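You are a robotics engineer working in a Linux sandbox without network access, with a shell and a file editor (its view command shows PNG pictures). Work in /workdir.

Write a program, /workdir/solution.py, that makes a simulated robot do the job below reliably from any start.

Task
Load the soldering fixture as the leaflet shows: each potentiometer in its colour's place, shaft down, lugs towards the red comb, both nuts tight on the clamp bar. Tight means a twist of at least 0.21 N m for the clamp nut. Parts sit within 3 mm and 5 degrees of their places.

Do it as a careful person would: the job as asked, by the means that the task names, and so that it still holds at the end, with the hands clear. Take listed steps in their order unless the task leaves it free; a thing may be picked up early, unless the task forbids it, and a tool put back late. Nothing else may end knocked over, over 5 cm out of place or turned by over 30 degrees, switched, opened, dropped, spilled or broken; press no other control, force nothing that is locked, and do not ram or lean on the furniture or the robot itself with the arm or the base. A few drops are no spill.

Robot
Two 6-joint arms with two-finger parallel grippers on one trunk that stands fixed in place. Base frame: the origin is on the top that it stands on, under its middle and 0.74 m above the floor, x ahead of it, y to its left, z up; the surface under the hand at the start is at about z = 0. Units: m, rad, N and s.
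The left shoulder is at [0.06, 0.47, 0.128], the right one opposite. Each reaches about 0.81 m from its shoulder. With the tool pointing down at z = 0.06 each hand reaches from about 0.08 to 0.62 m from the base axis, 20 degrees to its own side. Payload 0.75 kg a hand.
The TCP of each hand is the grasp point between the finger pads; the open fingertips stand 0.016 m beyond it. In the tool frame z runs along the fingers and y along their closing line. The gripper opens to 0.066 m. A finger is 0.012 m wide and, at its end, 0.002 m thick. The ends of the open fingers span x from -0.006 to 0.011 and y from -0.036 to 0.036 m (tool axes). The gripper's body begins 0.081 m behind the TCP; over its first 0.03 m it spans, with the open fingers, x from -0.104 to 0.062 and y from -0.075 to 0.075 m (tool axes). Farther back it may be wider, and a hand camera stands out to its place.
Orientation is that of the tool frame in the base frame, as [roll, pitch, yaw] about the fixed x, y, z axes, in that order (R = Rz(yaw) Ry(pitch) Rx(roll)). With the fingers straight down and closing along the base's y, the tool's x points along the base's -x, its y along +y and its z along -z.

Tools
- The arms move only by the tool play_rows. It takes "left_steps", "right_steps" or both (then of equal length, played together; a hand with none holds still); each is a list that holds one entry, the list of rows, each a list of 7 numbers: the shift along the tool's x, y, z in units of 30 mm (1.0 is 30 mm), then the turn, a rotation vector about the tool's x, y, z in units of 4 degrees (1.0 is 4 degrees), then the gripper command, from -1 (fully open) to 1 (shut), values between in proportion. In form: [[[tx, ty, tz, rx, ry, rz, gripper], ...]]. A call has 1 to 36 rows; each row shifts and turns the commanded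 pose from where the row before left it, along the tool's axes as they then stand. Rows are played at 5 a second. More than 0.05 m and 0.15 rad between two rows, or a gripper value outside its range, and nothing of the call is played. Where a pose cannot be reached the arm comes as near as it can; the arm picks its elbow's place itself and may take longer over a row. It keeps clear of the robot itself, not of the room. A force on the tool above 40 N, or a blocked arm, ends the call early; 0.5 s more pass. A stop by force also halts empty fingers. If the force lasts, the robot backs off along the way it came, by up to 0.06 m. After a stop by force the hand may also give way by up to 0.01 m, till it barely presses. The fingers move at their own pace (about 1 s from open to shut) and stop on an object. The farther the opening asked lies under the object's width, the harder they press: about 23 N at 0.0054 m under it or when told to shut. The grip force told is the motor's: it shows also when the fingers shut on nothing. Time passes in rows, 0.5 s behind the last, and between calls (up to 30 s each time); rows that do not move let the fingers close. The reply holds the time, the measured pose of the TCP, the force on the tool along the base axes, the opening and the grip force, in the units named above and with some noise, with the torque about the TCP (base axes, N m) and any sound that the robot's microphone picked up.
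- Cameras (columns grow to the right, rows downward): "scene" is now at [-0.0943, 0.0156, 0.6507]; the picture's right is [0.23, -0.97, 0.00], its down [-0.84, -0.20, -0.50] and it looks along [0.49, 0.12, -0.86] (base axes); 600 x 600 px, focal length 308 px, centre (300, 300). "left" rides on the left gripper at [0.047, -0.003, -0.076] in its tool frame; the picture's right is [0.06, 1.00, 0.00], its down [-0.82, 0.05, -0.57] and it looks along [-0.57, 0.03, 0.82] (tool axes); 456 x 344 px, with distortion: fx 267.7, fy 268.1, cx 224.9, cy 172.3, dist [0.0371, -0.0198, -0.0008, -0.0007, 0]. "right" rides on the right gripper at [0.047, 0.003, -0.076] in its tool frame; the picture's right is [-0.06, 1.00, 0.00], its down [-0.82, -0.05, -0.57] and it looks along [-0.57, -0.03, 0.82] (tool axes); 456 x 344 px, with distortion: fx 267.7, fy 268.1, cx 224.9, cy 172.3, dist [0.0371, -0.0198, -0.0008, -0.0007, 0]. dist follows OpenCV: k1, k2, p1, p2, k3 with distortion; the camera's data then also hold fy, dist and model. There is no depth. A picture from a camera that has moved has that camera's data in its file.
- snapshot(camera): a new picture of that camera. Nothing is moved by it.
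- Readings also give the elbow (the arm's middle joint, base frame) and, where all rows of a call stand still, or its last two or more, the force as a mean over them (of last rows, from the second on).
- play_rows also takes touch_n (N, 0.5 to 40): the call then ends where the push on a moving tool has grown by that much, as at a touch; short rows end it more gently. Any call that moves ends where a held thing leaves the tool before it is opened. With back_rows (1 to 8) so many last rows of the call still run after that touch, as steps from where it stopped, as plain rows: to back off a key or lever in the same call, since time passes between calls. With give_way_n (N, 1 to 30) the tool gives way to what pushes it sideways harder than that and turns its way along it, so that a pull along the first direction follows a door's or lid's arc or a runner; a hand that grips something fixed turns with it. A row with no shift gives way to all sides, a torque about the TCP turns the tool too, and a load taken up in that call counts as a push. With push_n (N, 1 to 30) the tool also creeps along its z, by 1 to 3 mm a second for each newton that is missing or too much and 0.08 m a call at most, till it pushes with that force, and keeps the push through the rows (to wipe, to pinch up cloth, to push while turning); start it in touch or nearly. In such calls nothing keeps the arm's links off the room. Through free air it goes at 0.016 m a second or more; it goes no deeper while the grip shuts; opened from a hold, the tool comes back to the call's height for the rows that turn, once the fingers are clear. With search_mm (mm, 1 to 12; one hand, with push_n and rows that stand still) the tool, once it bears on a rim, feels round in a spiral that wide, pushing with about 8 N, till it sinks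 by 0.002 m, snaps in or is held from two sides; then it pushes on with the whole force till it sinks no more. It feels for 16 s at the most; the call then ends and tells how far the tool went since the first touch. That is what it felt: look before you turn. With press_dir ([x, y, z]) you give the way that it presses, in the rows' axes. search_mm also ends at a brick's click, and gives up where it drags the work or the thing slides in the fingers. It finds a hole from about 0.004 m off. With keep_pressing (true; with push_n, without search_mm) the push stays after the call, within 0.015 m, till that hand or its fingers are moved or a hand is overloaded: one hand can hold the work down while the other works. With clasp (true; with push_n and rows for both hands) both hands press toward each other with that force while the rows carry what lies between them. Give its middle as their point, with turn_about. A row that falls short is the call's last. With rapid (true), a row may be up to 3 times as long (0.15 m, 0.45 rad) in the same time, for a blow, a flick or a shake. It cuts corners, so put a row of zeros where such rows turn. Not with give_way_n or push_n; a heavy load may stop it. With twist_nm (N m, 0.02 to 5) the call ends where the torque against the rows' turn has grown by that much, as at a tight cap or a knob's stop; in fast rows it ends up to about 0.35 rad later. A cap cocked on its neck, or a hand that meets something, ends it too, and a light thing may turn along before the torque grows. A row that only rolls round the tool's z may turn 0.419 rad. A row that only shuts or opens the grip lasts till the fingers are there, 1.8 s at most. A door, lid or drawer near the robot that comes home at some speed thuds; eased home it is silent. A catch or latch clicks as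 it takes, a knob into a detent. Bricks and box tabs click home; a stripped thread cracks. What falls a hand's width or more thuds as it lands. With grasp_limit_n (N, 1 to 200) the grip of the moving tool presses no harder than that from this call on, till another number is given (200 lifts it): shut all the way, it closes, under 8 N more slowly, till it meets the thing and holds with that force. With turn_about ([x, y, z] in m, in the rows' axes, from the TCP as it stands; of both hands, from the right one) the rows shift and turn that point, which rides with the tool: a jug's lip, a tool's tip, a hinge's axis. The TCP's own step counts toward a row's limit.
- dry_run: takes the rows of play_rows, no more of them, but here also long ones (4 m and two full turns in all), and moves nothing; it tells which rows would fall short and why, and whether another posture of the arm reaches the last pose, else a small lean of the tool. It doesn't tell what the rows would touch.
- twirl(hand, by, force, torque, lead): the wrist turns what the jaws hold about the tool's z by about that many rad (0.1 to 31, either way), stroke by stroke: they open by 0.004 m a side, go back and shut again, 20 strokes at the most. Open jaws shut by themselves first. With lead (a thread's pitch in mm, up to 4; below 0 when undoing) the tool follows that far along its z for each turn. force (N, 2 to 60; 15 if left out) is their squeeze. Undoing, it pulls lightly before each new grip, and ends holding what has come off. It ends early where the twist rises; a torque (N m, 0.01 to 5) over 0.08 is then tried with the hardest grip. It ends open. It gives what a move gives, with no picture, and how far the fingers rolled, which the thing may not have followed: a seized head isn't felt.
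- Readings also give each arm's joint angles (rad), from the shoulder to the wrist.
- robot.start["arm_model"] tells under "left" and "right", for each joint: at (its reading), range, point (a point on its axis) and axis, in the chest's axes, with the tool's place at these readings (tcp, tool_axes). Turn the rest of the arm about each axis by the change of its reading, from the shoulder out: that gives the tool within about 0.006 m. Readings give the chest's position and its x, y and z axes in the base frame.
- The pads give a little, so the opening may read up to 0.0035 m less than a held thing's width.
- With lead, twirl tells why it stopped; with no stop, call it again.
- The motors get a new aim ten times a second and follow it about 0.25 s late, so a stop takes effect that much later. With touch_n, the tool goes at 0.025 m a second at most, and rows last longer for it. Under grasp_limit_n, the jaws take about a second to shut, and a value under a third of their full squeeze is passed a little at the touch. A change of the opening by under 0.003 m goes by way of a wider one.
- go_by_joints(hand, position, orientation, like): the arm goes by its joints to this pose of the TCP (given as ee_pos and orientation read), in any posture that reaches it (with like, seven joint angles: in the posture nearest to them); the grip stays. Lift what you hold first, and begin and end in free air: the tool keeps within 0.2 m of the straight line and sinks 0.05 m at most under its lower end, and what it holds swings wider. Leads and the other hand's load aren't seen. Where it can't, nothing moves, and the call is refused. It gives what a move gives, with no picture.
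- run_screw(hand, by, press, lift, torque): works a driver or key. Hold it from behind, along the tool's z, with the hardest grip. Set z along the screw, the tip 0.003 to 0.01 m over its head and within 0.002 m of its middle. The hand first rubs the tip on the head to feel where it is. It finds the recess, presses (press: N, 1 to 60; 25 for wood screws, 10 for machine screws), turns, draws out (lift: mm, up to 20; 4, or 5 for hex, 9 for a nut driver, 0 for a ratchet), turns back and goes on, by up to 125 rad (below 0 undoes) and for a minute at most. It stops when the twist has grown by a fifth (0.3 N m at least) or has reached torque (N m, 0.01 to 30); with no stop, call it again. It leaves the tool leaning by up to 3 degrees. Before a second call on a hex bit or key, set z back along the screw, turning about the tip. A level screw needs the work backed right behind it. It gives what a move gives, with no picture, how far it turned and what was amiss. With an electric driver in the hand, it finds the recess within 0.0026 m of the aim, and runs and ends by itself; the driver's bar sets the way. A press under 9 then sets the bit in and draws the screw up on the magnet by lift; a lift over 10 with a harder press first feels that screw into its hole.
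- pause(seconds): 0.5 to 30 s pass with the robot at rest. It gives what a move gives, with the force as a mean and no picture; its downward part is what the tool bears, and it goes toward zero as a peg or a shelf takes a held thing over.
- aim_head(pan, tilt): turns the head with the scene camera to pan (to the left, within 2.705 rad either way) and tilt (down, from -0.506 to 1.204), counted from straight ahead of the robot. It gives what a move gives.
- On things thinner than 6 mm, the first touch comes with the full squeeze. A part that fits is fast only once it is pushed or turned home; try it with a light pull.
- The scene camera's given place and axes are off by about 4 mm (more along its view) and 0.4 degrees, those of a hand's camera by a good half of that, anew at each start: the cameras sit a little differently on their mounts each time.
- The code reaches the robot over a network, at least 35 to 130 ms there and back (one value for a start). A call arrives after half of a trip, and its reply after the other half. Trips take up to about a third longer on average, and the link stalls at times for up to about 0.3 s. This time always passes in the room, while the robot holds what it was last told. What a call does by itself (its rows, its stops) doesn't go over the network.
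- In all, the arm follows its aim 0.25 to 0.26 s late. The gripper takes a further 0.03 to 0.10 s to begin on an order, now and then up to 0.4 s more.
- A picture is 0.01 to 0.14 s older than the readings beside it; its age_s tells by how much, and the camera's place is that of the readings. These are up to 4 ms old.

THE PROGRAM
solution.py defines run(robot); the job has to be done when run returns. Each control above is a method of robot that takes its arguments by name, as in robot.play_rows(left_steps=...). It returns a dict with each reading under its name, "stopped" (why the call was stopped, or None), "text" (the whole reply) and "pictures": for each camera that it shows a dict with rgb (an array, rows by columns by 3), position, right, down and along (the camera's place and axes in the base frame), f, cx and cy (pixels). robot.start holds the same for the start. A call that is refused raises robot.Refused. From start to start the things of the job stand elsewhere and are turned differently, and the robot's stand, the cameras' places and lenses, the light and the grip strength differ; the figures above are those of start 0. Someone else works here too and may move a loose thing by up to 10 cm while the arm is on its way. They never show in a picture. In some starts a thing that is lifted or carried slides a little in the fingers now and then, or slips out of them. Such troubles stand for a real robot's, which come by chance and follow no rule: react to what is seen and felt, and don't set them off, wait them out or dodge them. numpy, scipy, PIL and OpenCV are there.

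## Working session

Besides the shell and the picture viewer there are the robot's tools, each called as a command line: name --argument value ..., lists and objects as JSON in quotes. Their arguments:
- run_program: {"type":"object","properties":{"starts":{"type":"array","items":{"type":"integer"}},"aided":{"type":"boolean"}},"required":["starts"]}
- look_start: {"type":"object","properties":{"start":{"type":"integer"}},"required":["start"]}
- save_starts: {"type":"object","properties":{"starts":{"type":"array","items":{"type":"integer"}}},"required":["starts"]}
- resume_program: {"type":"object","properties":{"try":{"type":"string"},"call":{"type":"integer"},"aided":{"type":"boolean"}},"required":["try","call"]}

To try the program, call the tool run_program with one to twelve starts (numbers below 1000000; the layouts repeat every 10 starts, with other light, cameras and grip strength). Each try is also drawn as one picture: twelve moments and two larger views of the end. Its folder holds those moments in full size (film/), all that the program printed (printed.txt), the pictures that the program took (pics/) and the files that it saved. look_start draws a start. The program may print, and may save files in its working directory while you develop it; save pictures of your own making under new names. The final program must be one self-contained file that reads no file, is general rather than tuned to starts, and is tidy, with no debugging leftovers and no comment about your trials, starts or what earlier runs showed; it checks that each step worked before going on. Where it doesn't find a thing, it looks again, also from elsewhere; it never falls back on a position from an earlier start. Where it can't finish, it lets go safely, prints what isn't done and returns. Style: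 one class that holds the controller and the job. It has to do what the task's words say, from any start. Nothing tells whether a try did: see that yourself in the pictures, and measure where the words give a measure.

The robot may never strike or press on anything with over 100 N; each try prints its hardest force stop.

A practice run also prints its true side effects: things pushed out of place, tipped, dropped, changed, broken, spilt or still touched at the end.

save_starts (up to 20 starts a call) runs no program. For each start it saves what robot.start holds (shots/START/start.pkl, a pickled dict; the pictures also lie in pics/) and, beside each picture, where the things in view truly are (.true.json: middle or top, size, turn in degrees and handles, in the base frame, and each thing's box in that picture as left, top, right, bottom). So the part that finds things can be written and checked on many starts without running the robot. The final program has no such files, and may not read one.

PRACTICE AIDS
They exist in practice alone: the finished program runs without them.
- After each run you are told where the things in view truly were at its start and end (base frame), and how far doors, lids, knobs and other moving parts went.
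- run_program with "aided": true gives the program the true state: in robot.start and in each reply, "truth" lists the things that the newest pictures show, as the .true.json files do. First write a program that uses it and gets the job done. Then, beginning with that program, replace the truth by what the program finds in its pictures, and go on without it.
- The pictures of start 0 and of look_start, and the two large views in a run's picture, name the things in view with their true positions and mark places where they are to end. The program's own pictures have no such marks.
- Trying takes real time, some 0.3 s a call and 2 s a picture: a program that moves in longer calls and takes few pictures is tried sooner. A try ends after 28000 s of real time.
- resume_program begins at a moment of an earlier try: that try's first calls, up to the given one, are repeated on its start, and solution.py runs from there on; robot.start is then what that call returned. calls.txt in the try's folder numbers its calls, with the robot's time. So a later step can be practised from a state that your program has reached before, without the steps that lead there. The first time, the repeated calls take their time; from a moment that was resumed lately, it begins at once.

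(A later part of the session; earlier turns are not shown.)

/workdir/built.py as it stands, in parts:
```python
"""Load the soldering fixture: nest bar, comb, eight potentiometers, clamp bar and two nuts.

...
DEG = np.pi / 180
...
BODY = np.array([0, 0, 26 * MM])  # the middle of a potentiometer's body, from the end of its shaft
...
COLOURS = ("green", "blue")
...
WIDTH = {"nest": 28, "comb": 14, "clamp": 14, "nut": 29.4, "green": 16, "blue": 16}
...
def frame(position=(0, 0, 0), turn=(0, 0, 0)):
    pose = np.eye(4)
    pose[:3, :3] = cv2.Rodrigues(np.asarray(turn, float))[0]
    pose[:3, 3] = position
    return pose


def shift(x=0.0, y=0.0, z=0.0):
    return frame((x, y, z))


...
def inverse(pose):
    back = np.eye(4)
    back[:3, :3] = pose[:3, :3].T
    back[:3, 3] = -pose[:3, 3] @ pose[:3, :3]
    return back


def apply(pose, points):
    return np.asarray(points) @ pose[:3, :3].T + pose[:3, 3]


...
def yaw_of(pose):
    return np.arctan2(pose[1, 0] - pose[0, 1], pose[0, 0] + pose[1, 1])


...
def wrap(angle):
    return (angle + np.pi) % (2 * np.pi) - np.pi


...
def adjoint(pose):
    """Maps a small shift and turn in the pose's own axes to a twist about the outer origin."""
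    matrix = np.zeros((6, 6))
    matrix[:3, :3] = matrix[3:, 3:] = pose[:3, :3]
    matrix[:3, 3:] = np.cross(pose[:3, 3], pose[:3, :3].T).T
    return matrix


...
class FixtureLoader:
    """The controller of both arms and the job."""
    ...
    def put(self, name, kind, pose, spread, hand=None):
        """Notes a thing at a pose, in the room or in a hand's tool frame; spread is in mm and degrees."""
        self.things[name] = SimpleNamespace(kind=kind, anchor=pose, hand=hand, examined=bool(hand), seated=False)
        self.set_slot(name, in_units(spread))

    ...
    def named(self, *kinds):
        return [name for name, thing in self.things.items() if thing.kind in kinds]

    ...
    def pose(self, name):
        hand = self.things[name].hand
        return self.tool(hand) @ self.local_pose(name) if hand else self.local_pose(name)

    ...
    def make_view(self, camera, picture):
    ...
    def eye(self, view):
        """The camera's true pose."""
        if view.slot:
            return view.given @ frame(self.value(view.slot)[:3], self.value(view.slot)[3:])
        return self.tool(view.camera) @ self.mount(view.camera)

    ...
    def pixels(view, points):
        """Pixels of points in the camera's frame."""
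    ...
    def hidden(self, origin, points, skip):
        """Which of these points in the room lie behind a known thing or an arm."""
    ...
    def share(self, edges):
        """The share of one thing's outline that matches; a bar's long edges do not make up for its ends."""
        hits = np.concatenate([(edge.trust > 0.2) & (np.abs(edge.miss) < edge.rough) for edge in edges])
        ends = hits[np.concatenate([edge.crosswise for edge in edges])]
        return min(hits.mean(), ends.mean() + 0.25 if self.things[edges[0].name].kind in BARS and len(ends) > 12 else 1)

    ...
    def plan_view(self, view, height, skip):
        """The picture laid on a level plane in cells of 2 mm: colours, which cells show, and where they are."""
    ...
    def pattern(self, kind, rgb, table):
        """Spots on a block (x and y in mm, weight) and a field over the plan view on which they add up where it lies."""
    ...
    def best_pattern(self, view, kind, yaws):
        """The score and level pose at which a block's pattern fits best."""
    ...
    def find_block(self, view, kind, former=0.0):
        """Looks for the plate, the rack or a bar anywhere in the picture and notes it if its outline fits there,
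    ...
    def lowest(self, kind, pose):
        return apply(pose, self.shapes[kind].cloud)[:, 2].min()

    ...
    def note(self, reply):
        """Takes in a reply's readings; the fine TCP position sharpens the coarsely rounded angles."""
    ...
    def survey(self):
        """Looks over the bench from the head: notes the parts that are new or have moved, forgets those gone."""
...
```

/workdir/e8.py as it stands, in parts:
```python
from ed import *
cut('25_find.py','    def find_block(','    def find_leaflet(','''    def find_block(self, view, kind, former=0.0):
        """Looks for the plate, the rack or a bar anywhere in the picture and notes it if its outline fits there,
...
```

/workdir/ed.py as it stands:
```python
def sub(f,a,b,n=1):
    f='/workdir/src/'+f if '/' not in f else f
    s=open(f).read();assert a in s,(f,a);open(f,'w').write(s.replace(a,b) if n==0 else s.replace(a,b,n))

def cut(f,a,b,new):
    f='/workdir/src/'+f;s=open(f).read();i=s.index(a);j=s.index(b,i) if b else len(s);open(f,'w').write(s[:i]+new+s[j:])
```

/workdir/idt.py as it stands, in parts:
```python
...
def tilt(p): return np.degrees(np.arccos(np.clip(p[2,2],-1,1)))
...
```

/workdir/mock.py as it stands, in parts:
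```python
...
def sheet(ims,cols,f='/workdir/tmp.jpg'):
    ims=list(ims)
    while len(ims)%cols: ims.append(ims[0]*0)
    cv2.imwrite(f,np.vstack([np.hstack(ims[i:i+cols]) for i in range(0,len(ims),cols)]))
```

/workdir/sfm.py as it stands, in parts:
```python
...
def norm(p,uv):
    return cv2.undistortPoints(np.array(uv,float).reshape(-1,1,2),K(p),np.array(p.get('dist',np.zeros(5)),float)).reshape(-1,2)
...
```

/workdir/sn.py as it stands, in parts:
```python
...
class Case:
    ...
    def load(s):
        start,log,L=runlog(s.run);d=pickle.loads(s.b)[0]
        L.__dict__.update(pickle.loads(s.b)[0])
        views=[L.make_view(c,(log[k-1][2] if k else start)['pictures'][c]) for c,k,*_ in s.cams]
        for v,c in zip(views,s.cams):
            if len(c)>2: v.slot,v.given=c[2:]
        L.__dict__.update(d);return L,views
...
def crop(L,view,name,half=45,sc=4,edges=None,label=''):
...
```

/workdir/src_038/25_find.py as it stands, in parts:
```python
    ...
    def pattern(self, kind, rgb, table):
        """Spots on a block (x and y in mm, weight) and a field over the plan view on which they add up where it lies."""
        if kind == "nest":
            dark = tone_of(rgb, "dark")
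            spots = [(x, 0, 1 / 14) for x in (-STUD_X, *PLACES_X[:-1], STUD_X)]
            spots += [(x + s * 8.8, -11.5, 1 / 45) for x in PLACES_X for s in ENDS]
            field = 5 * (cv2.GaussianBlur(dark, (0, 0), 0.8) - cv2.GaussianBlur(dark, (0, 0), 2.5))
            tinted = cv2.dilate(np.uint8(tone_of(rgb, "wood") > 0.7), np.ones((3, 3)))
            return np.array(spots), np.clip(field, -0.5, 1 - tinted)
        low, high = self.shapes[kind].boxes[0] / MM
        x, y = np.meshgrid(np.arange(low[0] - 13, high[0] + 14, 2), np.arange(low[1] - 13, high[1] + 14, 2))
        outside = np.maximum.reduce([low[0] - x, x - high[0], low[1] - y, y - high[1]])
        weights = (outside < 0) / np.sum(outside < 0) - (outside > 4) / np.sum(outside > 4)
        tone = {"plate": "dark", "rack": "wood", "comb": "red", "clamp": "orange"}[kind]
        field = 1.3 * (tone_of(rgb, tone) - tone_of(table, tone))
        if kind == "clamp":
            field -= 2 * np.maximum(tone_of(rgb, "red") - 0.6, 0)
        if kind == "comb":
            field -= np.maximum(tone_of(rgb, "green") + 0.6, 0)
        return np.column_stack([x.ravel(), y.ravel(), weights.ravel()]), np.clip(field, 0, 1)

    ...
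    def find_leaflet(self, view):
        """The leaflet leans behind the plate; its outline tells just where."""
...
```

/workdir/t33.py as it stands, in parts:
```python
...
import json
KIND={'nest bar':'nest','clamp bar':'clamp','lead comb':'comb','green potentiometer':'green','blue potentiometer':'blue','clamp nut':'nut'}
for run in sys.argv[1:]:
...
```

```bash
cd /workdir && cat sn.py; cat replay.py | head -40; cat idt.py | head -50
```

```text
"""Offline access to the saved fits: for c in cases(run): L,views=c.load()"""
import pickle,sys,glob,os,functools,numpy as np
from types import SimpleNamespace
src=''.join(open(f).read() for f in sorted(glob.glob('/workdir/'+os.environ.get('SRC','src')+'/[0-9]*.py')))
for a,b in eval(os.environ.get('SUBS','[]')):
    assert a in src,a
    src=src.replace(a,b)
_b=f'/workdir/tmp/built{os.getpid()}.py';open(_b,'w').write(src)
exec(compile(src,_b,'exec'));cv2.setNumThreads(1)
import atexit;atexit.register(lambda:os.remove(_b))
np.set_printoptions(precision=2,suppress=True,linewidth=200)
def mm(T):
    t=twist_of(T);return ' '.join(f'{v:.1f}' for v in np.r_[t[:3]*1e3,t[3:]/DEG])
@lru_cache(1)
def runlog(run):
    start,log=pickle.load(open(f'/workdir/runs/{run}/log.pkl','rb'));return start,log,FixtureLoader(SimpleNamespace(start=start))
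class Case:
    def __init__(s,run,n):
        s.run,s.n=run,n;s.b,s.match,s.stack=pickle.load(open(f'/workdir/tmp/snap/{run}/{n}.pkl','rb'))
        s.d,s.cams,s.names,s.searches=pickle.loads(s.b)
    def load(s):
        start,log,L=runlog(s.run);d=pickle.loads(s.b)[0]
        L.__dict__.update(pickle.loads(s.b)[0])
        views=[L.make_view(c,(log[k-1][2] if k else start)['pictures'][c]) for c,k,*_ in s.cams]
        for v,c in zip(views,s.cams):
            if len(c)>2: v.slot,v.given=c[2:]
        L.__dict__.update(d);return L,views
def cases(run):
    return [Case(run,n) for n in sorted(int(f[:-4]) for f in os.listdir(f'/workdir/tmp/snap/{run}') if f[0].isdigit())]
RUNS=[f'022_start{s}' for s in range(1,11)]
def shown(view): return (255*(view.rgb.clip(0,255)/255)**0.7).astype(np.uint8)[...,::-1]
def crop(L,view,name,half=45,sc=4,edges=None,label=''):
    p=L.pot_pixel(view,name)[0] if isinstance(name,str) else np.array(name,float)
    im=cv2.resize(cv2.getRectSubPix(shown(view),(2*half,2*half),tuple(p)),None,fx=sc,fy=sc,interpolation=cv2.INTER_CUBIC)
    for e in edges or ():
        if e.view is view:
            for i,q in enumerate(e.pixel):
                ok=not hasattr(e,'trust') or e.trust[i]>0.2 and abs(e.miss[i])<e.rough[i]
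                cv2.circle(im,tuple(np.int32(((q-p+half)*sc-.5)*16).tolist()),20,(0,255,0) if ok else (0,0,255),-1,cv2.LINE_AA,4)
    cv2.putText(im,label,(3,14),0,0.45,(0,255,255),1);return im
def sheet(ims,cols,f='/workdir/tmp.jpg'):
    ims=list(ims)
    while len(ims)%cols: ims.append(ims[0]*0)
    cv2.imwrite(f,np.vstack([np.hstack(ims[i:i+cols]) for i in range(0,len(ims),cols)]))
"""replay(run, cp) -> Dev controller on a fake robot that hands out the logged replies."""
import pickle,sys,glob,os
import numpy as np
_src=''.join(open(f).read() for f in sorted(glob.glob('/workdir/src/[0-9]*.py')))+open('/workdir/dev.py').read()
for a,b in eval(os.environ.get('SUBS','[]')):
    assert a in _src,a
    _src=_src.replace(a,b)
exec(_src)
class Fake:
    class Refused(Exception): pass
    def __init__(s,start,log): s.start=start;s.log=log;s.i=0;s.L=None;s.lastmove=None;s.grip={}
    def move(s,**k):
        for h in SIDE:
            if h+'_steps' in k:
                g=k[h+'_steps'][0][-1][6]
                if (g>0.99)!=s.grip.get(h,False):
                    j=next((j for j in range(s.i,len(s.log)) if h+'_steps' in s.log[j][1] and (s.log[j][1][h+'_steps'][0][-1][6]>0.99)==(g>0.99)),None)
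                    if j is not None: s.i=j;s.grip[h]=g>0.99;s.i+=1;s.lastmove=s.log[j][2];return s.lastmove
                if s.i<len(s.log) and h+'_steps' in s.log[s.i][1] and (s.log[s.i][1][h+'_steps'][0][-1][6]>0.99)!=(g>0.99): return s.lastmove
        if s.i<len(s.log) and s.log[s.i][0]!='snapshot': s.lastmove=s.log[s.i][2];s.i+=1
        return s.lastmove
    play_rows=go_by_joints=twirl=pause=aim_head=move
    def snapshot(s,camera):
        while s.log[s.i][0]!='snapshot': s.lastmove=s.log[s.i][2];s.i+=1
        if s.lastmove: s.L.note(s.lastmove)
        r=s.log[s.i][2];s.i+=1;assert camera in r['pictures'],(camera,s.i);return r
def replay(run,cp=None,skip=0):
    start,log=pickle.load(open(f'/workdir/runs/{run}/log.pkl','rb'));F=Fake(start,log[skip:])
    if skip: F.lastmove=next(r for n,k,r in log[skip-1::-1] if n!='snapshot')
    L=revive(F,'/workdir/runs/'+cp) if cp else Dev(Recorder(F));F.L=L
    os.makedirs('/workdir/tmp/rp',exist_ok=True);os.chdir('/workdir/tmp/rp');return L
"""Replays the examine steps of logged runs with the present source."""
exec(open('/workdir/sn.py').read().split('@lru_cache(1)')[0])
import re
def tilt(p): return np.degrees(np.arccos(np.clip(p[2,2],-1,1)))
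def idents(run,pick):
    start,log=pickle.load(open(f'/workdir/runs/{run}/log.pkl','rb'));L=FixtureLoader(SimpleNamespace(start=start))
    cps=sorted(int(f.split('cp_')[1][:-4]) for f in glob.glob(f'/workdir/runs/{run}/cp_*.pkl'))
    for l in open(f'/workdir/runs/{run}/printed.txt'):
        if ' identify ' not in l: continue
        call=int(l[1:].split()[0]);w=l.split('identify ')[1].split();v=np.array(w[3:],float);old=frame(v[:3]*MM,v[3:]*DEG)
        if not pick(w[2]=='True',tilt(old)) or not [c for c in cps if c<call] or call>len(log): continue
        d=pickle.load(open(f'/workdir/runs/{run}/cp_{max(c for c in cps if c<call)}.pkl','rb'))[2];d['setbacks']=[];L.__dict__.update(d)
        c=apply(old,BODY)
        for n in L.loose(*COLOURS):
            if np.linalg.norm((apply(L.pose(n),BODY)-c)[:2])<.03: L.forget(n)
        for n in [n for n,t in L.things.items() if t.hand]: L.forget(n)
        name=w[0]+' 99';L.put(name,w[0],shift(*c[:2]+.006*L.random.normal(size=2)),[6,6,6,1,1,1]);views=[]
        def view(i):
            L.note(next(r for n,k,r in log[i::-1] if 'left_ee_pos' in r));cam=log[i][1]['camera'];return L.make_view(cam,log[i][2]['pictures'][cam])
        for i in [i for i in range(call) if log[i][0]=='snapshot'][-2:]:
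            for x in views: L.keep(x)
            views.append(view(i));L.look(views[-1:]);L.spot_pots(views[-1])
        ok=name in L.things and L.identify(views,name)
        T=[t for n,k,r in log[call-1:call] for t in r.get('truth',[]) if 'potent' in t['name']];truth=''
        if T and ok:
            cc=apply(L.pose(name),(0,-.006,.016));t=min(T,key=lambda t:np.linalg.norm(cc-t['centre']));truth=f"true tilt {t['tilt']} d {(cc-t['centre'])*1e3}"
        nxt=next((i for i in range(call,min(call+8,len(log))) if log[i][0]=='snapshot'),None);conf=''
        if ok:
            p=L.pose(name)
            if nxt and log[nxt][1]['camera']=='left' and np.linalg.norm((np.array(next(r for n,k,r in log[nxt::-1] if 'left_ee_pos' in r)['left_ee_pos'])-c))<.07:
                L.loosen(name,in_units([.4,.4,.2,.2,.2,.3]));conf='confirm %.2f'%L.look([view(nxt)],name).get(name,0)
        print(run[2:],call,w[2][0],round(tilt(old)),'->',ok,*((round(tilt(p)),(apply(p,BODY)*1e3).round()) if ok else ((c*1e3).round(),)),truth,conf,flush=True)
if __name__=='__main__':
    for run in sys.argv[2:]: idents(run,eval('lambda ok,t:'+sys.argv[1]))
```

save_starts --starts '[120,121,122,123,124,125,126,127,128,129,130,131,132,133,134,135,136,137,138,139]'

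```text
shots/120: start.pkl, pics/000_scene.true.json, pics/000_right.true.json, pics/000_left.true.json
shots/121: start.pkl, pics/000_scene.true.json, pics/000_right.true.json, pics/000_left.true.json
shots/122: start.pkl, pics/000_scene.true.json, pics/000_right.true.json, pics/000_left.true.json
shots/123: start.pkl, pics/000_scene.true.json, pics/000_right.true.json, pics/000_left.true.json
shots/124: start.pkl, pics/000_scene.true.json, pics/000_right.true.json, pics/000_left.true.json
shots/125: start.pkl, pics/000_scene.true.json, pics/000_right.true.json, pics/000_left.true.json
shots/126: start.pkl, pics/000_scene.true.json, pics/000_right.true.json, pics/000_left.true.json
shots/127: start.pkl, pics/000_scene.true.json, pics/000_right.true.json, pics/000_left.true.json
shots/128: start.pkl, pics/000_scene.true.json, pics/000_right.true.json, pics/000_left.true.json
shots/129: start.pkl, pics/000_scene.true.json, pics/000_right.true.json, pics/000_left.true.json
shots/130: start.pkl, pics/000_scene.true.json, pics/000_right.true.json, pics/000_left.true.json
shots/131: start.pkl, pics/000_scene.true.json, pics/000_right.true.json, pics/000_left.true.json
shots/132: start.pkl, pics/000_scene.true.json, pics/000_right.true.json, pics/000_left.true.json
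shots/133: start.pkl, pics/000_scene.true.json, pics/000_right.true.json, pics/000_left.true.json
shots/134: start.pkl, pics/000_scene.true.json, pics/000_right.true.json, pics/000_left.true.json
shots/135: start.pkl, pics/000_scene.true.json, pics/000_right.true.json, pics/000_left.true.json
shots/136: start.pkl, pics/000_scene.true.json, pics/000_right.true.json, pics/000_left.true.json
shots/137: start.pkl, pics/000_scene.true.json, pics/000_right.true.json, pics/000_left.true.json
shots/138: start.pkl, pics/000_scene.true.json, pics/000_right.true.json, pics/000_left.true.json
shots/139: start.pkl, pics/000_scene.true.json, pics/000_right.true.json, pics/000_left.true.json
```

save_starts --starts '[146,156,166,176,186,196,206,216,147,157,167,177,187,145,155,165,141,151,161,149]'

```text
shots/146: start.pkl, pics/000_scene.true.json, pics/000_right.true.json, pics/000_left.true.json
shots/156: start.pkl, pics/000_scene.true.json, pics/000_right.true.json, pics/000_left.true.json
shots/166: start.pkl, pics/000_scene.true.json, pics/000_right.true.json, pics/000_left.true.json
shots/176: start.pkl, pics/000_scene.true.json, pics/000_right.true.json, pics/000_left.true.json
shots/186: start.pkl, pics/000_scene.true.json, pics/000_right.true.json, pics/000_left.true.json
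shots/196: start.pkl, pics/000_scene.true.json, pics/000_right.true.json, pics/000_left.true.json
shots/206: start.pkl, pics/000_scene.true.json, pics/000_right.true.json, pics/000_left.true.json
shots/216: start.pkl, pics/000_scene.true.json, pics/000_right.true.json, pics/000_left.true.json
shots/147: start.pkl, pics/000_scene.true.json, pics/000_right.true.json, pics/000_left.true.json
shots/157: start.pkl, pics/000_scene.true.json, pics/000_right.true.json, pics/000_left.true.json
shots/167: start.pkl, pics/000_scene.true.json, pics/000_right.true.json, pics/000_left.true.json
shots/177: start.pkl, pics/000_scene.true.json, pics/000_right.true.json, pics/000_left.true.json
shots/187: start.pkl, pics/000_scene.true.json, pics/000_right.true.json, pics/000_left.true.json
shots/145: start.pkl, pics/000_scene.true.json, pics/000_right.true.json, pics/000_left.true.json
shots/155: start.pkl, pics/000_scene.true.json, pics/000_right.true.json, pics/000_left.true.json
shots/165: start.pkl, pics/000_scene.true.json, pics/000_right.true.json, pics/000_left.true.json
shots/141: start.pkl, pics/000_scene.true.json, pics/000_right.true.json, pics/000_left.true.json
shots/151: start.pkl, pics/000_scene.true.json, pics/000_right.true.json, pics/000_left.true.json
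shots/161: start.pkl, pics/000_scene.true.json, pics/000_right.true.json, pics/000_left.true.json
shots/149: start.pkl, pics/000_scene.true.json, pics/000_right.true.json, pics/000_left.true.json
```

```bash
cd /workdir && cat > ff.py <<'E'
"""Offline test of the first look on saved starts and logged runs."""
exec(open('/workdir/sn.py').read().split('@lru_cache(1)')[0])
import json
def starts():
    for d in sorted(glob.glob('/workdir/shots/*'),key=lambda d:int(d.split('/')[-1])):
        yield int(d.split('/')[-1]),lambda d=d:pickle.load(open(d+'/start.pkl','rb'))
    seen=set()
    for r in sorted(glob.glob('/workdir/runs/0*_start*/cp_5.pkl')+glob.glob('/workdir/runs/0*_start*/cp_[3-7].pkl')):
        n=int(r.split('_start')[1].split('/')[0])
        if n>9 and n not in seen: seen.add(n);yield n,lambda r=r:pickle.load(open(r,'rb'))[0]
PL={0:(.298,.13),1:(.298,.18),2:(.298,.13),3:(.298,.13),4:(.348,.13),5:(.348,.13),6:(.348,.13),7:(.348,.18),8:(.298,.13),9:(.348,.13)}
def truth(n):
    return json.load(open(glob.glob(f'/workdir/shots/{n%10}/pics/*scene.true.json')[0]))['things']
if __name__=='__main__':
  for i,(n,get) in enumerate(starts()):
    if i%2!=int(sys.argv[1]): continue
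    start=get();L=FixtureLoader(SimpleNamespace(start=start));L.note(start);v=L.make_view('scene',start['pictures']['scene'])
    s,p=L.best_pattern(v,'plate',np.arange(-130,-50,2)*DEG)
    ok=L.find_block(v,'plate');f=L.pose('plate') if ok else p
    ends=np.concatenate([(e.trust>.2)&(np.abs(e.miss)<e.rough) for e in L.edges])[np.concatenate([e.crosswise for e in L.edges])].mean()
    print(n,'score %.2f'%s,'pattern',((p[:2,3]-PL[n%10])*1e3).round(),'fit',ok,((f[:2,3]-PL[n%10])*1e3).round(),'share %.2f ends %.2f'%(L.share(L.edges),ends),flush=True)
E
(python ff.py 0 > tmp/f0.txt & python ff.py 1 > tmp/f1.txt; wait); cat tmp/f0.txt tmp/f1.txt | python -c "
import sys,re
L=[l.strip() for l in sys.stdin];print(len(L))
for l in L:
    v=[float(x) for x in re.findall(r'-?\d+\.?\d*',l)]
    if abs(v[3]-v[5])>4 or v[7]<0.75 or abs(v[5])>11: print(l)
"
```

```text
109
206 score 0.73 pattern [  2. -32.] fit True [  2. -33.] share 0.79 ends 0.32
46 score 0.75 pattern [ -2. -26.] fit True [ -1. -20.] share 0.96 ends 0.81
166 score 0.74 pattern [  2. -24.] fit True [  3. -18.] share 1.00 ends 1.00
176 score 0.73 pattern [  2. -28.] fit True [  3. -28.] share 0.83 ends 0.50
```

```bash
cd /workdir && grep -hE "^(6|16|26|36|46|1.6|2.6) " tmp/f0.txt tmp/f1.txt; cat > ff2.py <<'E'
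exec(open('/workdir/ff.py').read().split("if __name__")[0])
ims=[]
for n,get in starts():
    if n not in (46,166,176,206): continue
    start=get();L=FixtureLoader(SimpleNamespace(start=start));L.note(start);v=L.make_view('scene',start['pictures']['scene'])
    L.find_block(v,'plate');c=L.pixels(v,apply(inverse(L.eye(v)),(.37,.13,0)))
    ims.append(crop(L,v,c,85,4,L.edges,str(n))[140:540])
sheet(ims,2)
E
python ff2.py
```

```text
6 score 0.78 pattern [0. 4.] fit True [1. 4.] share 1.00 ends 1.00
106 score 0.71 pattern [4. 0.] fit True [ 4. -1.] share 1.00 ends 1.00
116 score 0.79 pattern [-8.  0.] fit True [-8. -0.] share 1.00 ends 1.00
126 score 0.82 pattern [0. 6.] fit True [-0.  5.] share 1.00 ends 1.00
136 score 0.70 pattern [-4.  2.] fit True [-4.  2.] share 1.00 ends 1.00
146 score 0.85 pattern [0. 4.] fit True [1. 4.] share 0.99 ends 1.00
206 score 0.73 pattern [  2. -32.] fit True [  2. -33.] share 0.79 ends 0.32
26 score 0.85 pattern [2. 2.] fit True [3. 2.] share 0.99 ends 1.00
36 score 0.86 pattern [ 2. -6.] fit True [ 2. -6.] share 1.00 ends 1.00
46 score 0.75 pattern [ -2. -26.] fit True [ -1. -20.] share 0.96 ends 0.81
156 score 0.81 pattern [-4.  0.] fit True [-3. -0.] share 1.00 ends 1.00
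166 score 0.74 pattern [  2. -24.] fit True [  3. -18.] share 1.00 ends 1.00
176 score 0.73 pattern [  2. -28.] fit True [  3. -28.] share 0.83 ends 0.50
186 score 0.79 pattern [-10.   4.] fit True [-9.  4.] share 1.00 ends 1.00
196 score 0.77 pattern [-2. 10.] fit True [-2.  9.] share 0.99 ends 1.00
216 score 0.78 pattern [-2.  6.] fit True [-1.  6.] share 0.99 ends 1.00Traceback (most recent call last):
  File "/workdir/ff2.py", line 7, in <module>
    ims.append(crop(L,v,c,85,4,L.edges,str(n))[140:540])
               ^^^^
NameError: name 'crop' is not defined
```

View /workdir/tmp.jpg

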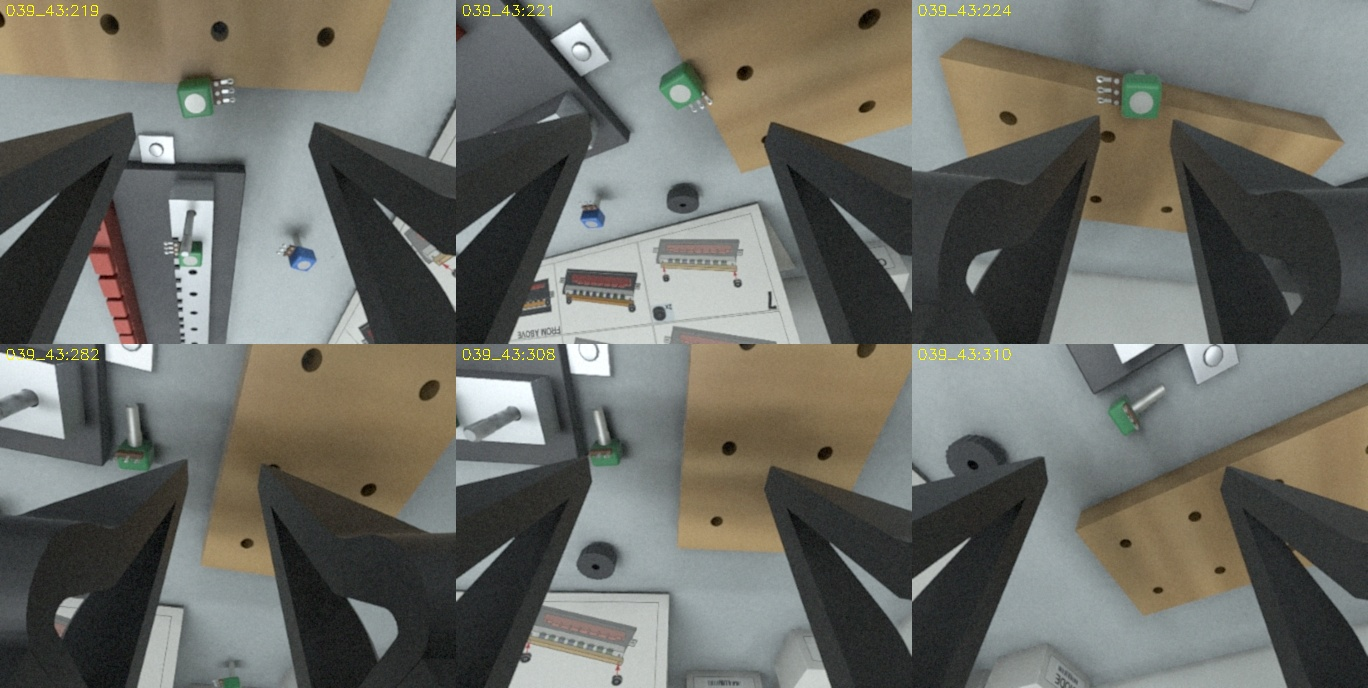

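```bash
cd /workdir && sed -i "s#exec(open('/workdir/sn.py').read().split('@lru_cache(1)')\[0\])#exec(open('/workdir/sn.py').read())#" ff.py && python ff2.py && echo ok
```

```text
ok
```

View /workdir/tmp.jpg

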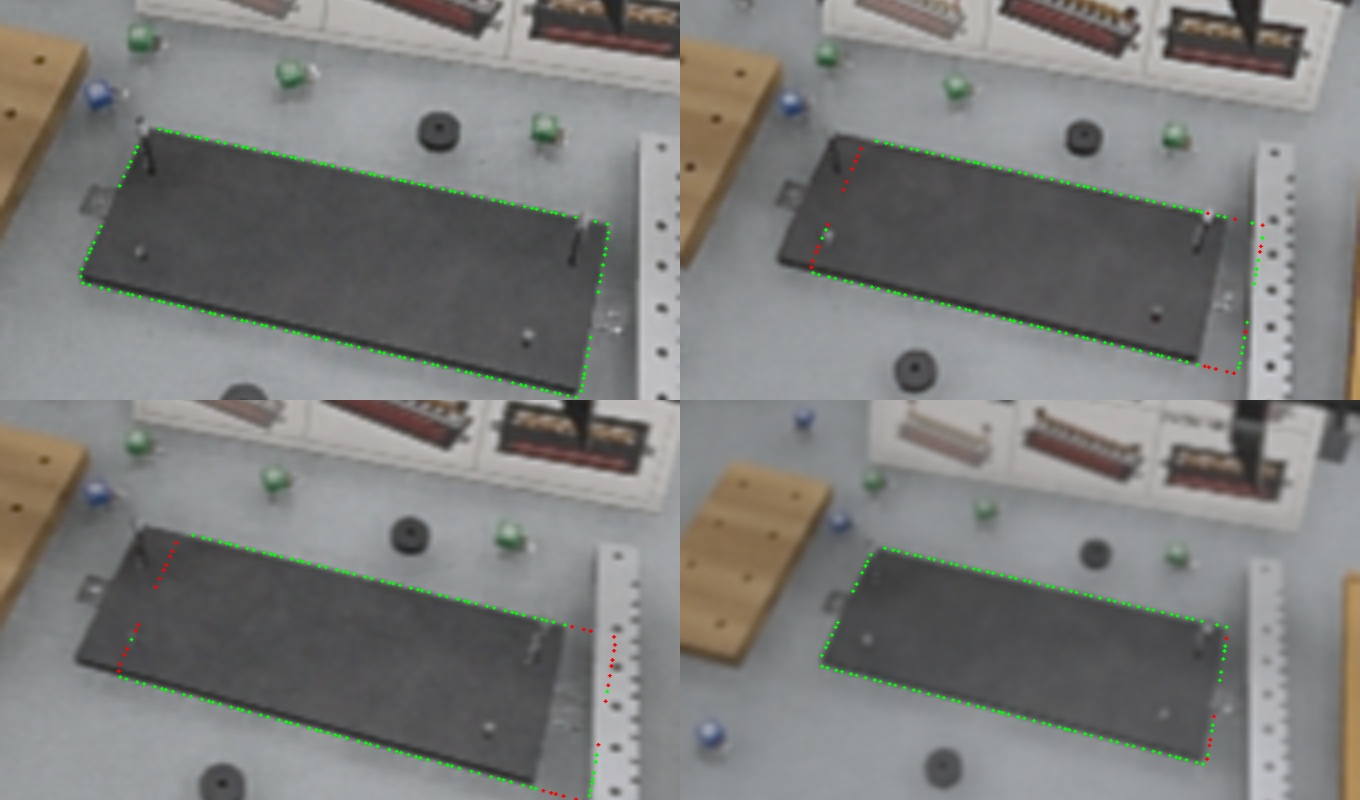

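```bash
cd /workdir && cat > ff3.py <<'E'
exec(open('/workdir/ff.py').read().split("if __name__")[0])
ims=[]
for n,get in starts():
    if n not in (46,166,176,206): continue
    start=get();L=FixtureLoader(SimpleNamespace(start=start));L.note(start);v=L.make_view('scene',start['pictures']['scene'])
    rgb, shown_, cells = L.plan_view(v, .0096, ['plate'])
    spots, field = L.pattern('plate', rgb, np.median(rgb[shown_], axis=0));print(np.median(rgb[shown_], axis=0),rgb[275,220],rgb[275,130])
    f=np.where(shown_,field,.25)
    ims.append(cv2.resize(np.hstack([np.uint8(f*255)[150:400,150:320],np.uint8(rgb[150:400,150:320,1].clip(0,255))]),None,fx=2,fy=2)[...,None].repeat(3,2))
sheet(ims,2)
E
python ff3.py
```

```text
[114.34 115.1  116.06] [47.94 47.79 49.12] [131.98 137.11 138.68]
[115.64 115.68 117.3 ] [50.37 50.26 51.39] [132.03 136.55 139.29]
[113.62 113.35 113.88] [46.03 44.92 46.54] [134.75 139.01 142.17]
[110.02 110.54 112.18] [48.2  48.55 50.07] [125.25 129.1  132.69]
```

View /workdir/tmp.jpg

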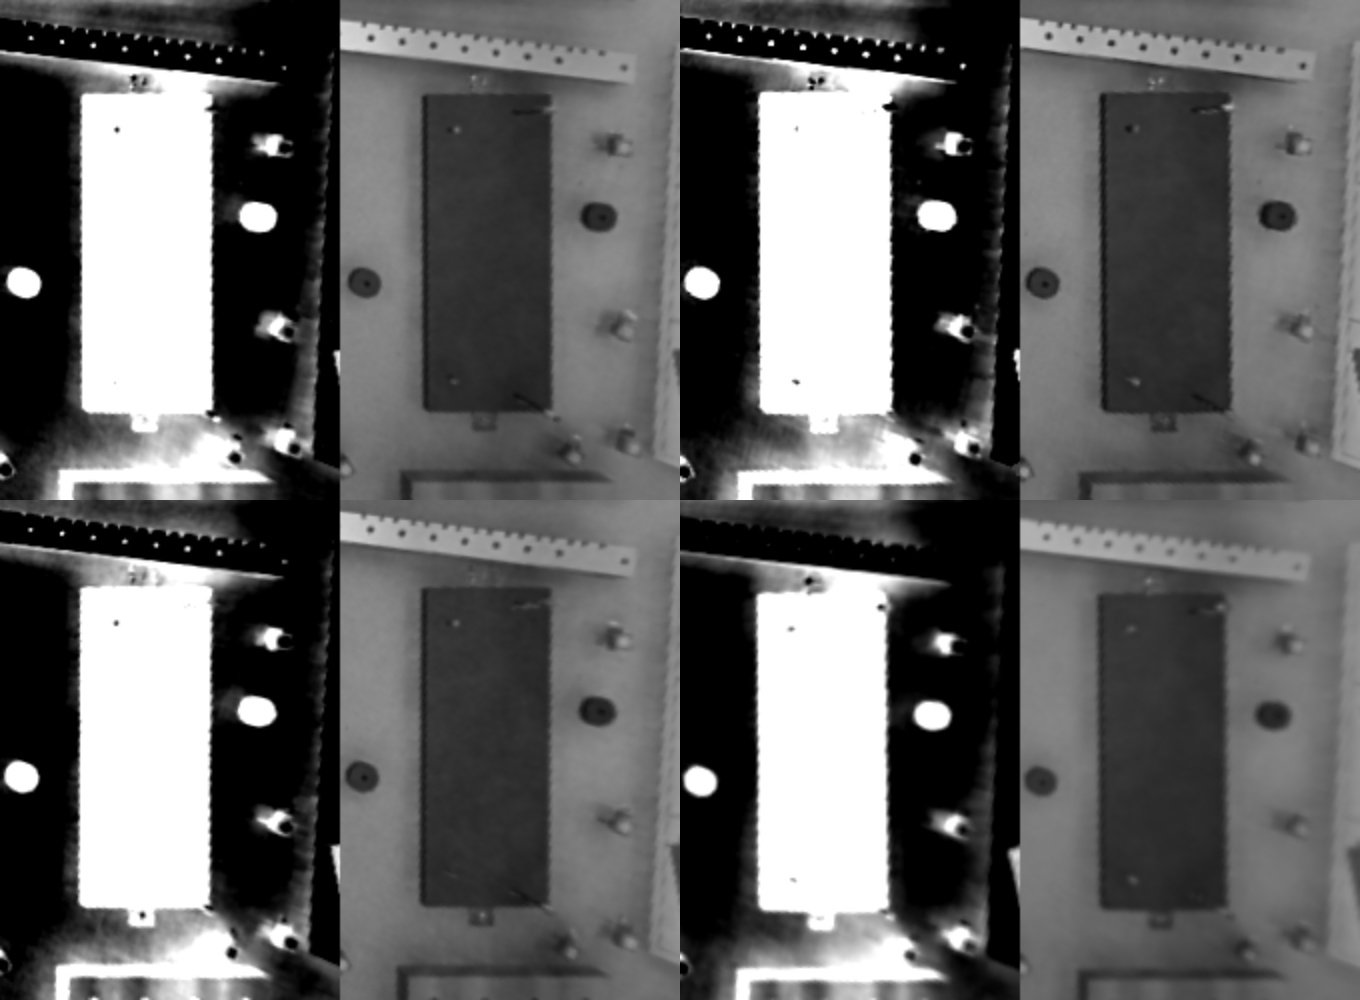

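```bash
cd /workdir && python - <<'E'
from ed import *
sub('25_find.py','''        if kind == "clamp":
            field -= 2''','''        if kind == "plate":
            field = 0.7 * field - 0.25
        if kind == "clamp":
            field -= 2''')
E
cat > ff4.py <<'E'
exec(open('/workdir/ff.py').read().split("if __name__")[0])
KIND={'nest bar':'nest','clamp bar':'clamp','lead comb':'comb','green potentiometer':'green','blue potentiometer':'blue','clamp nut':'nut','potentiometer rack':'rack'}
for i,(n,get) in enumerate(starts()):
    if i%2!=int(sys.argv[1]): continue
    start=get();L=FixtureLoader(SimpleNamespace(start=start));L.note(start);v=L.make_view('scene',start['pictures']['scene']);L.random=np.random.default_rng(n)
    s,p=L.best_pattern(v,'plate',np.arange(-130,-50,2)*DEG);out=[]
    if not L.find_block(v,'plate'): print(n,'NO PLATE',s);continue
    sh=L.share(L.edges);f=L.pose('plate');d=np.linalg.norm((f-p)[:2,3])*1e3
    if d>3 or sh<.9 or s<.55: out.append(f'plate score {s:.2f} moved {d:.0f} share {sh:.2f}')
    L.put("plate", "plate", L.pose("plate"), [0] * 6);L.find_leaflet(v);L.find_block(v,'rack');L.view=lambda c:v;L.survey()
    T=frame((*PL[n%10],0),(0,0,-np.pi/2))@inverse(L.pose('plate'));left=set(L.named(*WIDTH,'rack'))
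    for t in truth(n):
        if k:=KIND.get(t['name']):
            c=[(np.linalg.norm((apply(T@L.pose(m),(0,0,0))-t['centre'])[:2])*1e3,m) for m in left if L.things[m].kind==k]
            e,m=min(c,default=(999,0))
            if e>40: out.append(f"miss {k}{np.round(t['centre'][:2],2)}"+(' (covered)' if L.hidden(L.eye(v)[:3,3],np.array([t['centre']]),list(L.things))[0] else ''));continue
            left.remove(m)
            if k not in COLOURS:
                dy=wrap(yaw_of(T@L.pose(m))-t['yaw']*DEG)/DEG;dy=dy if k=='nest' else 0 if k=='nut' else (dy+90)%180-90
                if e>7 or abs(dy)>2.5: out.append(f'OFF {k} {e:.0f} {dy:.0f}')
    out+=[f"FALSE {m}{(T@L.pose(m))[:2,3]}" for m in left]
    out=[o for o in out if 'covered' not in o]
    if out: print(n,'; '.join(out),flush=True)
E
time (python ff4.py 0 > tmp/f0.txt & python ff4.py 1 > tmp/f1.txt; wait); cat tmp/f0.txt tmp/f1.txt | sort -n | cut -c1-200
```

```text
0 FALSE rack[0.29 0.4 ]
1 FALSE rack[0.29 0.45]
2 FALSE rack[0.29 0.4 ]
3 FALSE rack[0.29 0.41]
4 FALSE rack[0.28 0.45]
7 FALSE rack[0.34 0.46]
8 FALSE rack[0.29 0.4 ]
9 FALSE rack[0.34 0.4 ]
10 FALSE rack[0.29 0.4 ]
11 FALSE rack[0.29 0.45]
12 FALSE rack[0.29 0.4 ]
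13 FALSE rack[0.29 0.4 ]
14 FALSE rack[0.28 0.45]
17 FALSE rack[0.34 0.45]
19 FALSE rack[0.34 0.4 ]
20 FALSE rack[0.29 0.4 ]
21 FALSE rack[0.29 0.45]
22 FALSE rack[0.29 0.4 ]
23 FALSE rack[0.29 0.41]
24 FALSE rack[0.28 0.45]
27 FALSE rack[0.34 0.45]
28 FALSE rack[0.29 0.4 ]
29 FALSE rack[0.34 0.41]
30 FALSE rack[0.29 0.4 ]
31 FALSE rack[0.29 0.45]
32 FALSE rack[0.29 0.41]
33 FALSE rack[0.29 0.41]
34 FALSE rack[0.28 0.45]
35 miss blue[0.4  0.11]; miss nut[0.47 0.06]
37 FALSE rack[0.34 0.45]
38 FALSE rack[0.29 0.4 ]
39 FALSE rack[0.34 0.4 ]
40 FALSE rack[0.29 0.4 ]
41 FALSE rack[0.29 0.45]
42 miss comb[ 0.34 -0.26]; FALSE rack[0.29 0.41]
43 FALSE rack[0.29 0.4 ]
44 FALSE rack[0.28 0.45]
46 miss green[0.1  0.16]
47 FALSE rack[0.34 0.45]
48 FALSE rack[0.29 0.4 ]
49 FALSE rack[0.34 0.4 ]
50 FALSE rack[0.29 0.4 ]
100 FALSE rack[0.29 0.4 ]
101 FALSE rack[0.29 0.45]
102 FALSE rack[0.29 0.4 ]
103 FALSE rack[0.29 0.41]
104 FALSE rack[0.28 0.45]
105 miss nut[0.47 0.06]
107 FALSE rack[0.34 0.45]
108 miss comb[ 0.34 -0.23]; FALSE rack[0.29 0.4 ]
109 FALSE rack[0.34 0.4 ]
110 FALSE rack[0.29 0.4 ]
111 FALSE rack[0.29 0.46]
112 FALSE rack[0.29 0.4 ]
113 FALSE rack[0.29 0.4 ]
114 FALSE rack[0.28 0.45]
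117 FALSE rack[0.34 0.45]
118 FALSE rack[0.29 0.4 ]
119 FALSE rack[0.34 0.4 ]
120 FALSE rack[0.29 0.4 ]
121 FALSE rack[0.29 0.45]
122 FALSE rack[0.29 0.4 ]
123 FALSE rack[0.29 0.41]
124 FALSE rack[0.28 0.45]
127 FALSE rack[0.34 0.45]
128 FALSE rack[0.29 0.4 ]
129 FALSE rack[0.34 0.4 ]
130 FALSE rack[0.29 0.41]
131 FALSE rack[0.29 0.45]
132 FALSE rack[0.29 0.4 ]
133 FALSE rack[0.29 0.41]
134 FALSE rack[0.28 0.45]
137 FALSE rack[0.34 0.45]
138 FALSE rack[0.29 0.41]
139 FALSE rack[0.34 0.4 ]
141 FALSE rack[0.29 0.46]
147 FALSE rack[0.34 0.45]
149 FALSE rack[0.34 0.41]
151 FALSE rack[0.29 0.45]
157 FALSE rack[0.34 0.45]
161 FALSE rack[0.29 0.45]
167 FALSE rack[0.34 0.46]
177 FALSE rack[0.34 0.45]
187 FALSE rack[0.34 0.46]
real	7m58.550s
user	14m13.268s
sys	0m8.633s
```

```bash
cd /workdir && python - <<'E'
s=open('idt.py').read()
s=s.replace("for l in open(f'/workdir/runs/{run}/printed.txt'):","for l in open((glob.glob(f'/workdir/runs/{run}/out.txt')+[f'/workdir/runs/{run}/printed.txt'])[0]):")
s=s.replace("exec(open('/workdir/sn.py').read().split('@lru_cache(1)')[0])","""exec(open('/workdir/sn.py').read())
_btr=FixtureLoader.bring_to_rest
def btr(L,views,name,match):
    p=L.pose(name);J=adjoint(inverse(shift(*apply(p,BODY)))@p)[2];sl=L.slots[name]
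    L.info='free %.2f gap %.1f sd %.1f tilt %.1f'%(match,L.lowest(L.things[name].kind,p)*1e3,np.sqrt(J@L.covariance[sl,sl]@J)*1e3,tilt(p))
    r=_btr(L,views,name,match);L.info+=' -> %.2f gap %.1f'%(r,L.lowest(L.things[name].kind,L.pose(name))*1e3);L.views=views;return r
FixtureLoader.bring_to_rest=btr""")
s=s.replace("truth,conf,flush=True)","truth,conf,getattr(L,'info',''),flush=True)\n        if os.environ.get('PICS') and hasattr(L,'views'): IMS.extend(crop(L,v,name,40,4,L.edges,f'{run} {call}') for v in L.views if name in L.things)")
s=s.replace("def tilt(p)","IMS=[]\ndef tilt(p)")
s+="    if IMS: sheet(IMS,4)\n"
open('idt.py','w').write(s)
E
time (python idt.py True 039_start43 039_start41 > tmp/f0.txt & python idt.py True 026_start33 025_start23 > tmp/f1.txt; wait); cat tmp/f0.txt tmp/f1.txt
```

```text
9_start43 26 T 1 -> True 1 [280. 300.  30.]  confirm 0.92 free 0.94 gap 4.3 sd 1.0 tilt 0.8 -> 0.94 gap 4.3
9_start43 71 T 0 -> True 0 [131.  82.  26.]   free 0.94 gap 0.7 sd 1.1 tilt 0.8 -> 0.94 gap 0.0
9_start43 194 T 0 -> True 0 [341. 303.  26.]  confirm 0.96 free 0.99 gap 0.9 sd 0.8 tilt 0.4 -> 0.98 gap 0.1
9_start43 221 T 1 -> True 1 [300. 353.  27.]  confirm 0.93 free 0.97 gap 3.7 sd 0.8 tilt 5.2 -> 1.00 gap 0.5
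9_start43 241 T 0 -> True 0 [348. 523.  26.]  confirm 0.95 free 0.99 gap 0.0 sd 0.7 tilt 1.0 -> 0.99 gap 0.1
9_start43 271 T 0 -> True 0 [546. 418.  26.]   free 0.96 gap 0.0 sd 1.0 tilt 1.2 -> 0.96 gap 0.0
9_start43 275 F 0 -> False [549. 416.  26.]   free 0.96 gap 0.0 sd 1.0 tilt 1.2 -> 0.96 gap 0.0
9_start43 310 T 76 -> True 81 [323. 312.   9.]   free 0.59 gap -12.1 sd 1.5 tilt 80.9 -> 0.59 gap -12.1
9_start41 88 T 0 -> True 0 [205. 168.  26.]   free 0.96 gap 2.6 sd 1.0 tilt 0.5 -> 0.97 gap 0.3
9_start41 171 T 0 -> True 0 [201. 240.  26.]  confirm 0.96 free 0.94 gap 3.4 sd 1.0 tilt 0.7 -> 0.94 gap 0.4
9_start41 198 T 1 -> True 1 [193. 313.  26.]  confirm 0.99 free 0.94 gap -0.4 sd 0.9 tilt 2.4 -> 0.97 gap -0.0
9_start41 225 T 0 -> True 0 [420. 234.  26.]  confirm 1.00 free 0.89 gap 0.8 sd 1.0 tilt 3.6 -> 0.86 gap 0.1
9_start41 252 T 0 -> True 0 [382. 336.  26.]  confirm 1.00 free 0.84 gap -0.4 sd 1.1 tilt 2.4 -> 0.81 gap -0.1
9_start41 279 T 0 -> True 0 [151. 379.  26.]  confirm 1.00 free 0.98 gap 1.1 sd 0.9 tilt 4.2 -> 0.94 gap 0.2
9_start41 307 T 0 -> True 0 [289. 534.  26.]  confirm 1.00 free 0.91 gap 0.9 sd 1.1 tilt 1.4 -> 0.91 gap 0.0
9_start41 334 T 0 -> True 0 [355. 576.  26.]  confirm 0.81 free 0.99 gap 0.9 sd 0.7 tilt 0.1 -> 0.99 gap 0.2
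6_start33 26 T 1 -> True 1 [280. 298.  30.]  confirm 0.97 free 0.94 gap 4.4 sd 1.0 tilt 1.1 -> 0.94 gap 4.4
6_start33 170 T 0 -> True 0 [341. 301.  26.]  confirm 0.96 free 0.99 gap 0.5 sd 0.8 tilt 0.1 -> 0.99 gap 0.1
6_start33 195 T 5 -> True 5 [299. 352.  31.]  confirm 0.93 free 0.88 gap 4.5 sd 1.0 tilt 4.7 -> 0.88 gap 4.5
6_start33 223 T 1 -> True 1 [349. 523.  26.]  confirm 0.80 free 1.00 gap -0.9 sd 0.7 tilt 2.6 -> 1.00 gap -0.2
6_start33 247 T 0 -> True 0 [546. 415.  26.]  confirm 0.95 free 0.99 gap 0.9 sd 0.9 tilt 0.9 -> 0.99 gap 0.1
6_start33 282 T 0 -> True 0 [130.  80.  26.]  confirm 1.00 free 0.89 gap -0.1 sd 1.1 tilt 1.0 -> 0.89 gap -0.0
6_start33 307 T 0 -> True 0 [384. 220.  26.]  confirm 1.00 free 0.96 gap 0.7 sd 1.1 tilt 0.8 -> 0.96 gap 0.0
6_start33 333 T 0 -> True 0 [134. 170.  26.]  confirm 0.98 free 0.91 gap -0.3 sd 1.1 tilt 2.7 -> 0.90 gap -0.0
6_start33 370 T 0 -> True 0 [124. 310.  26.]  confirm 1.00 free 1.00 gap 0.4 sd 0.7 tilt 1.0 -> 1.00 gap 0.2
5_start23 26 T 1 -> True 1 [282. 297.  31.]  confirm 0.93 free 0.93 gap 5.4 sd 1.0 tilt 0.8 -> 0.93 gap 5.4
5_start23 139 T 0 -> True 0 [342. 300.  26.]  confirm 0.96 free 1.00 gap 1.2 sd 0.7 tilt 0.7 -> 1.00 gap 0.4
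5_start23 161 T 5 -> True 5 [301. 351.  31.]  confirm 0.98 free 1.00 gap 5.0 sd 0.8 tilt 5.4 -> 1.00 gap 5.0
5_start23 192 T 0 -> True 0 [350. 522.  26.]  confirm 0.81 free 1.00 gap 0.5 sd 0.7 tilt 1.0 -> 1.00 gap 0.1
5_start23 234 T 0 -> True 0 [548. 416.  26.]  confirm 0.96 free 0.98 gap 1.1 sd 0.9 tilt 0.6 -> 0.98 gap 0.2
5_start23 260 T 0 -> True 0 [ 62. 158.  26.]  confirm 1.00 free 0.99 gap 1.0 sd 0.9 tilt 1.3 -> 0.99 gap 0.1
5_start23 286 T 0 -> True 0 [448. 481.  26.]  confirm 1.00 free 0.90 gap 0.3 sd 0.9 tilt 0.1 -> 0.90 gap 0.1
5_start23 310 T 0 -> True 0 [385. 219.  26.]  confirm 1.00 free 0.87 gap 0.6 sd 0.9 tilt 0.7 -> 0.92 gap 0.1
5_start23 333 T 173 -> True 180 [66. 53.  6.]   free 0.97 gap -0.5 sd 1.3 tilt 172.9 -> 0.91 gap 0.0
5_start23 341 T 0 -> True 0 [126. 309.  26.]  confirm 1.00 free 0.96 gap 0.3 sd 0.6 tilt 1.8 -> 0.96 gap 0.2
real	1m39.852s
user	3m3.510s
sys	0m1.100s
```

```bash
cd /workdir && PICS=1 python idt.py "t>60" 039_start43 
```

```text
9_start43 310 T 76 -> True 81 [323. 312.   9.]   free 0.59 gap -12.1 sd 1.5 tilt 80.9 -> 0.59 gap -12.1
```

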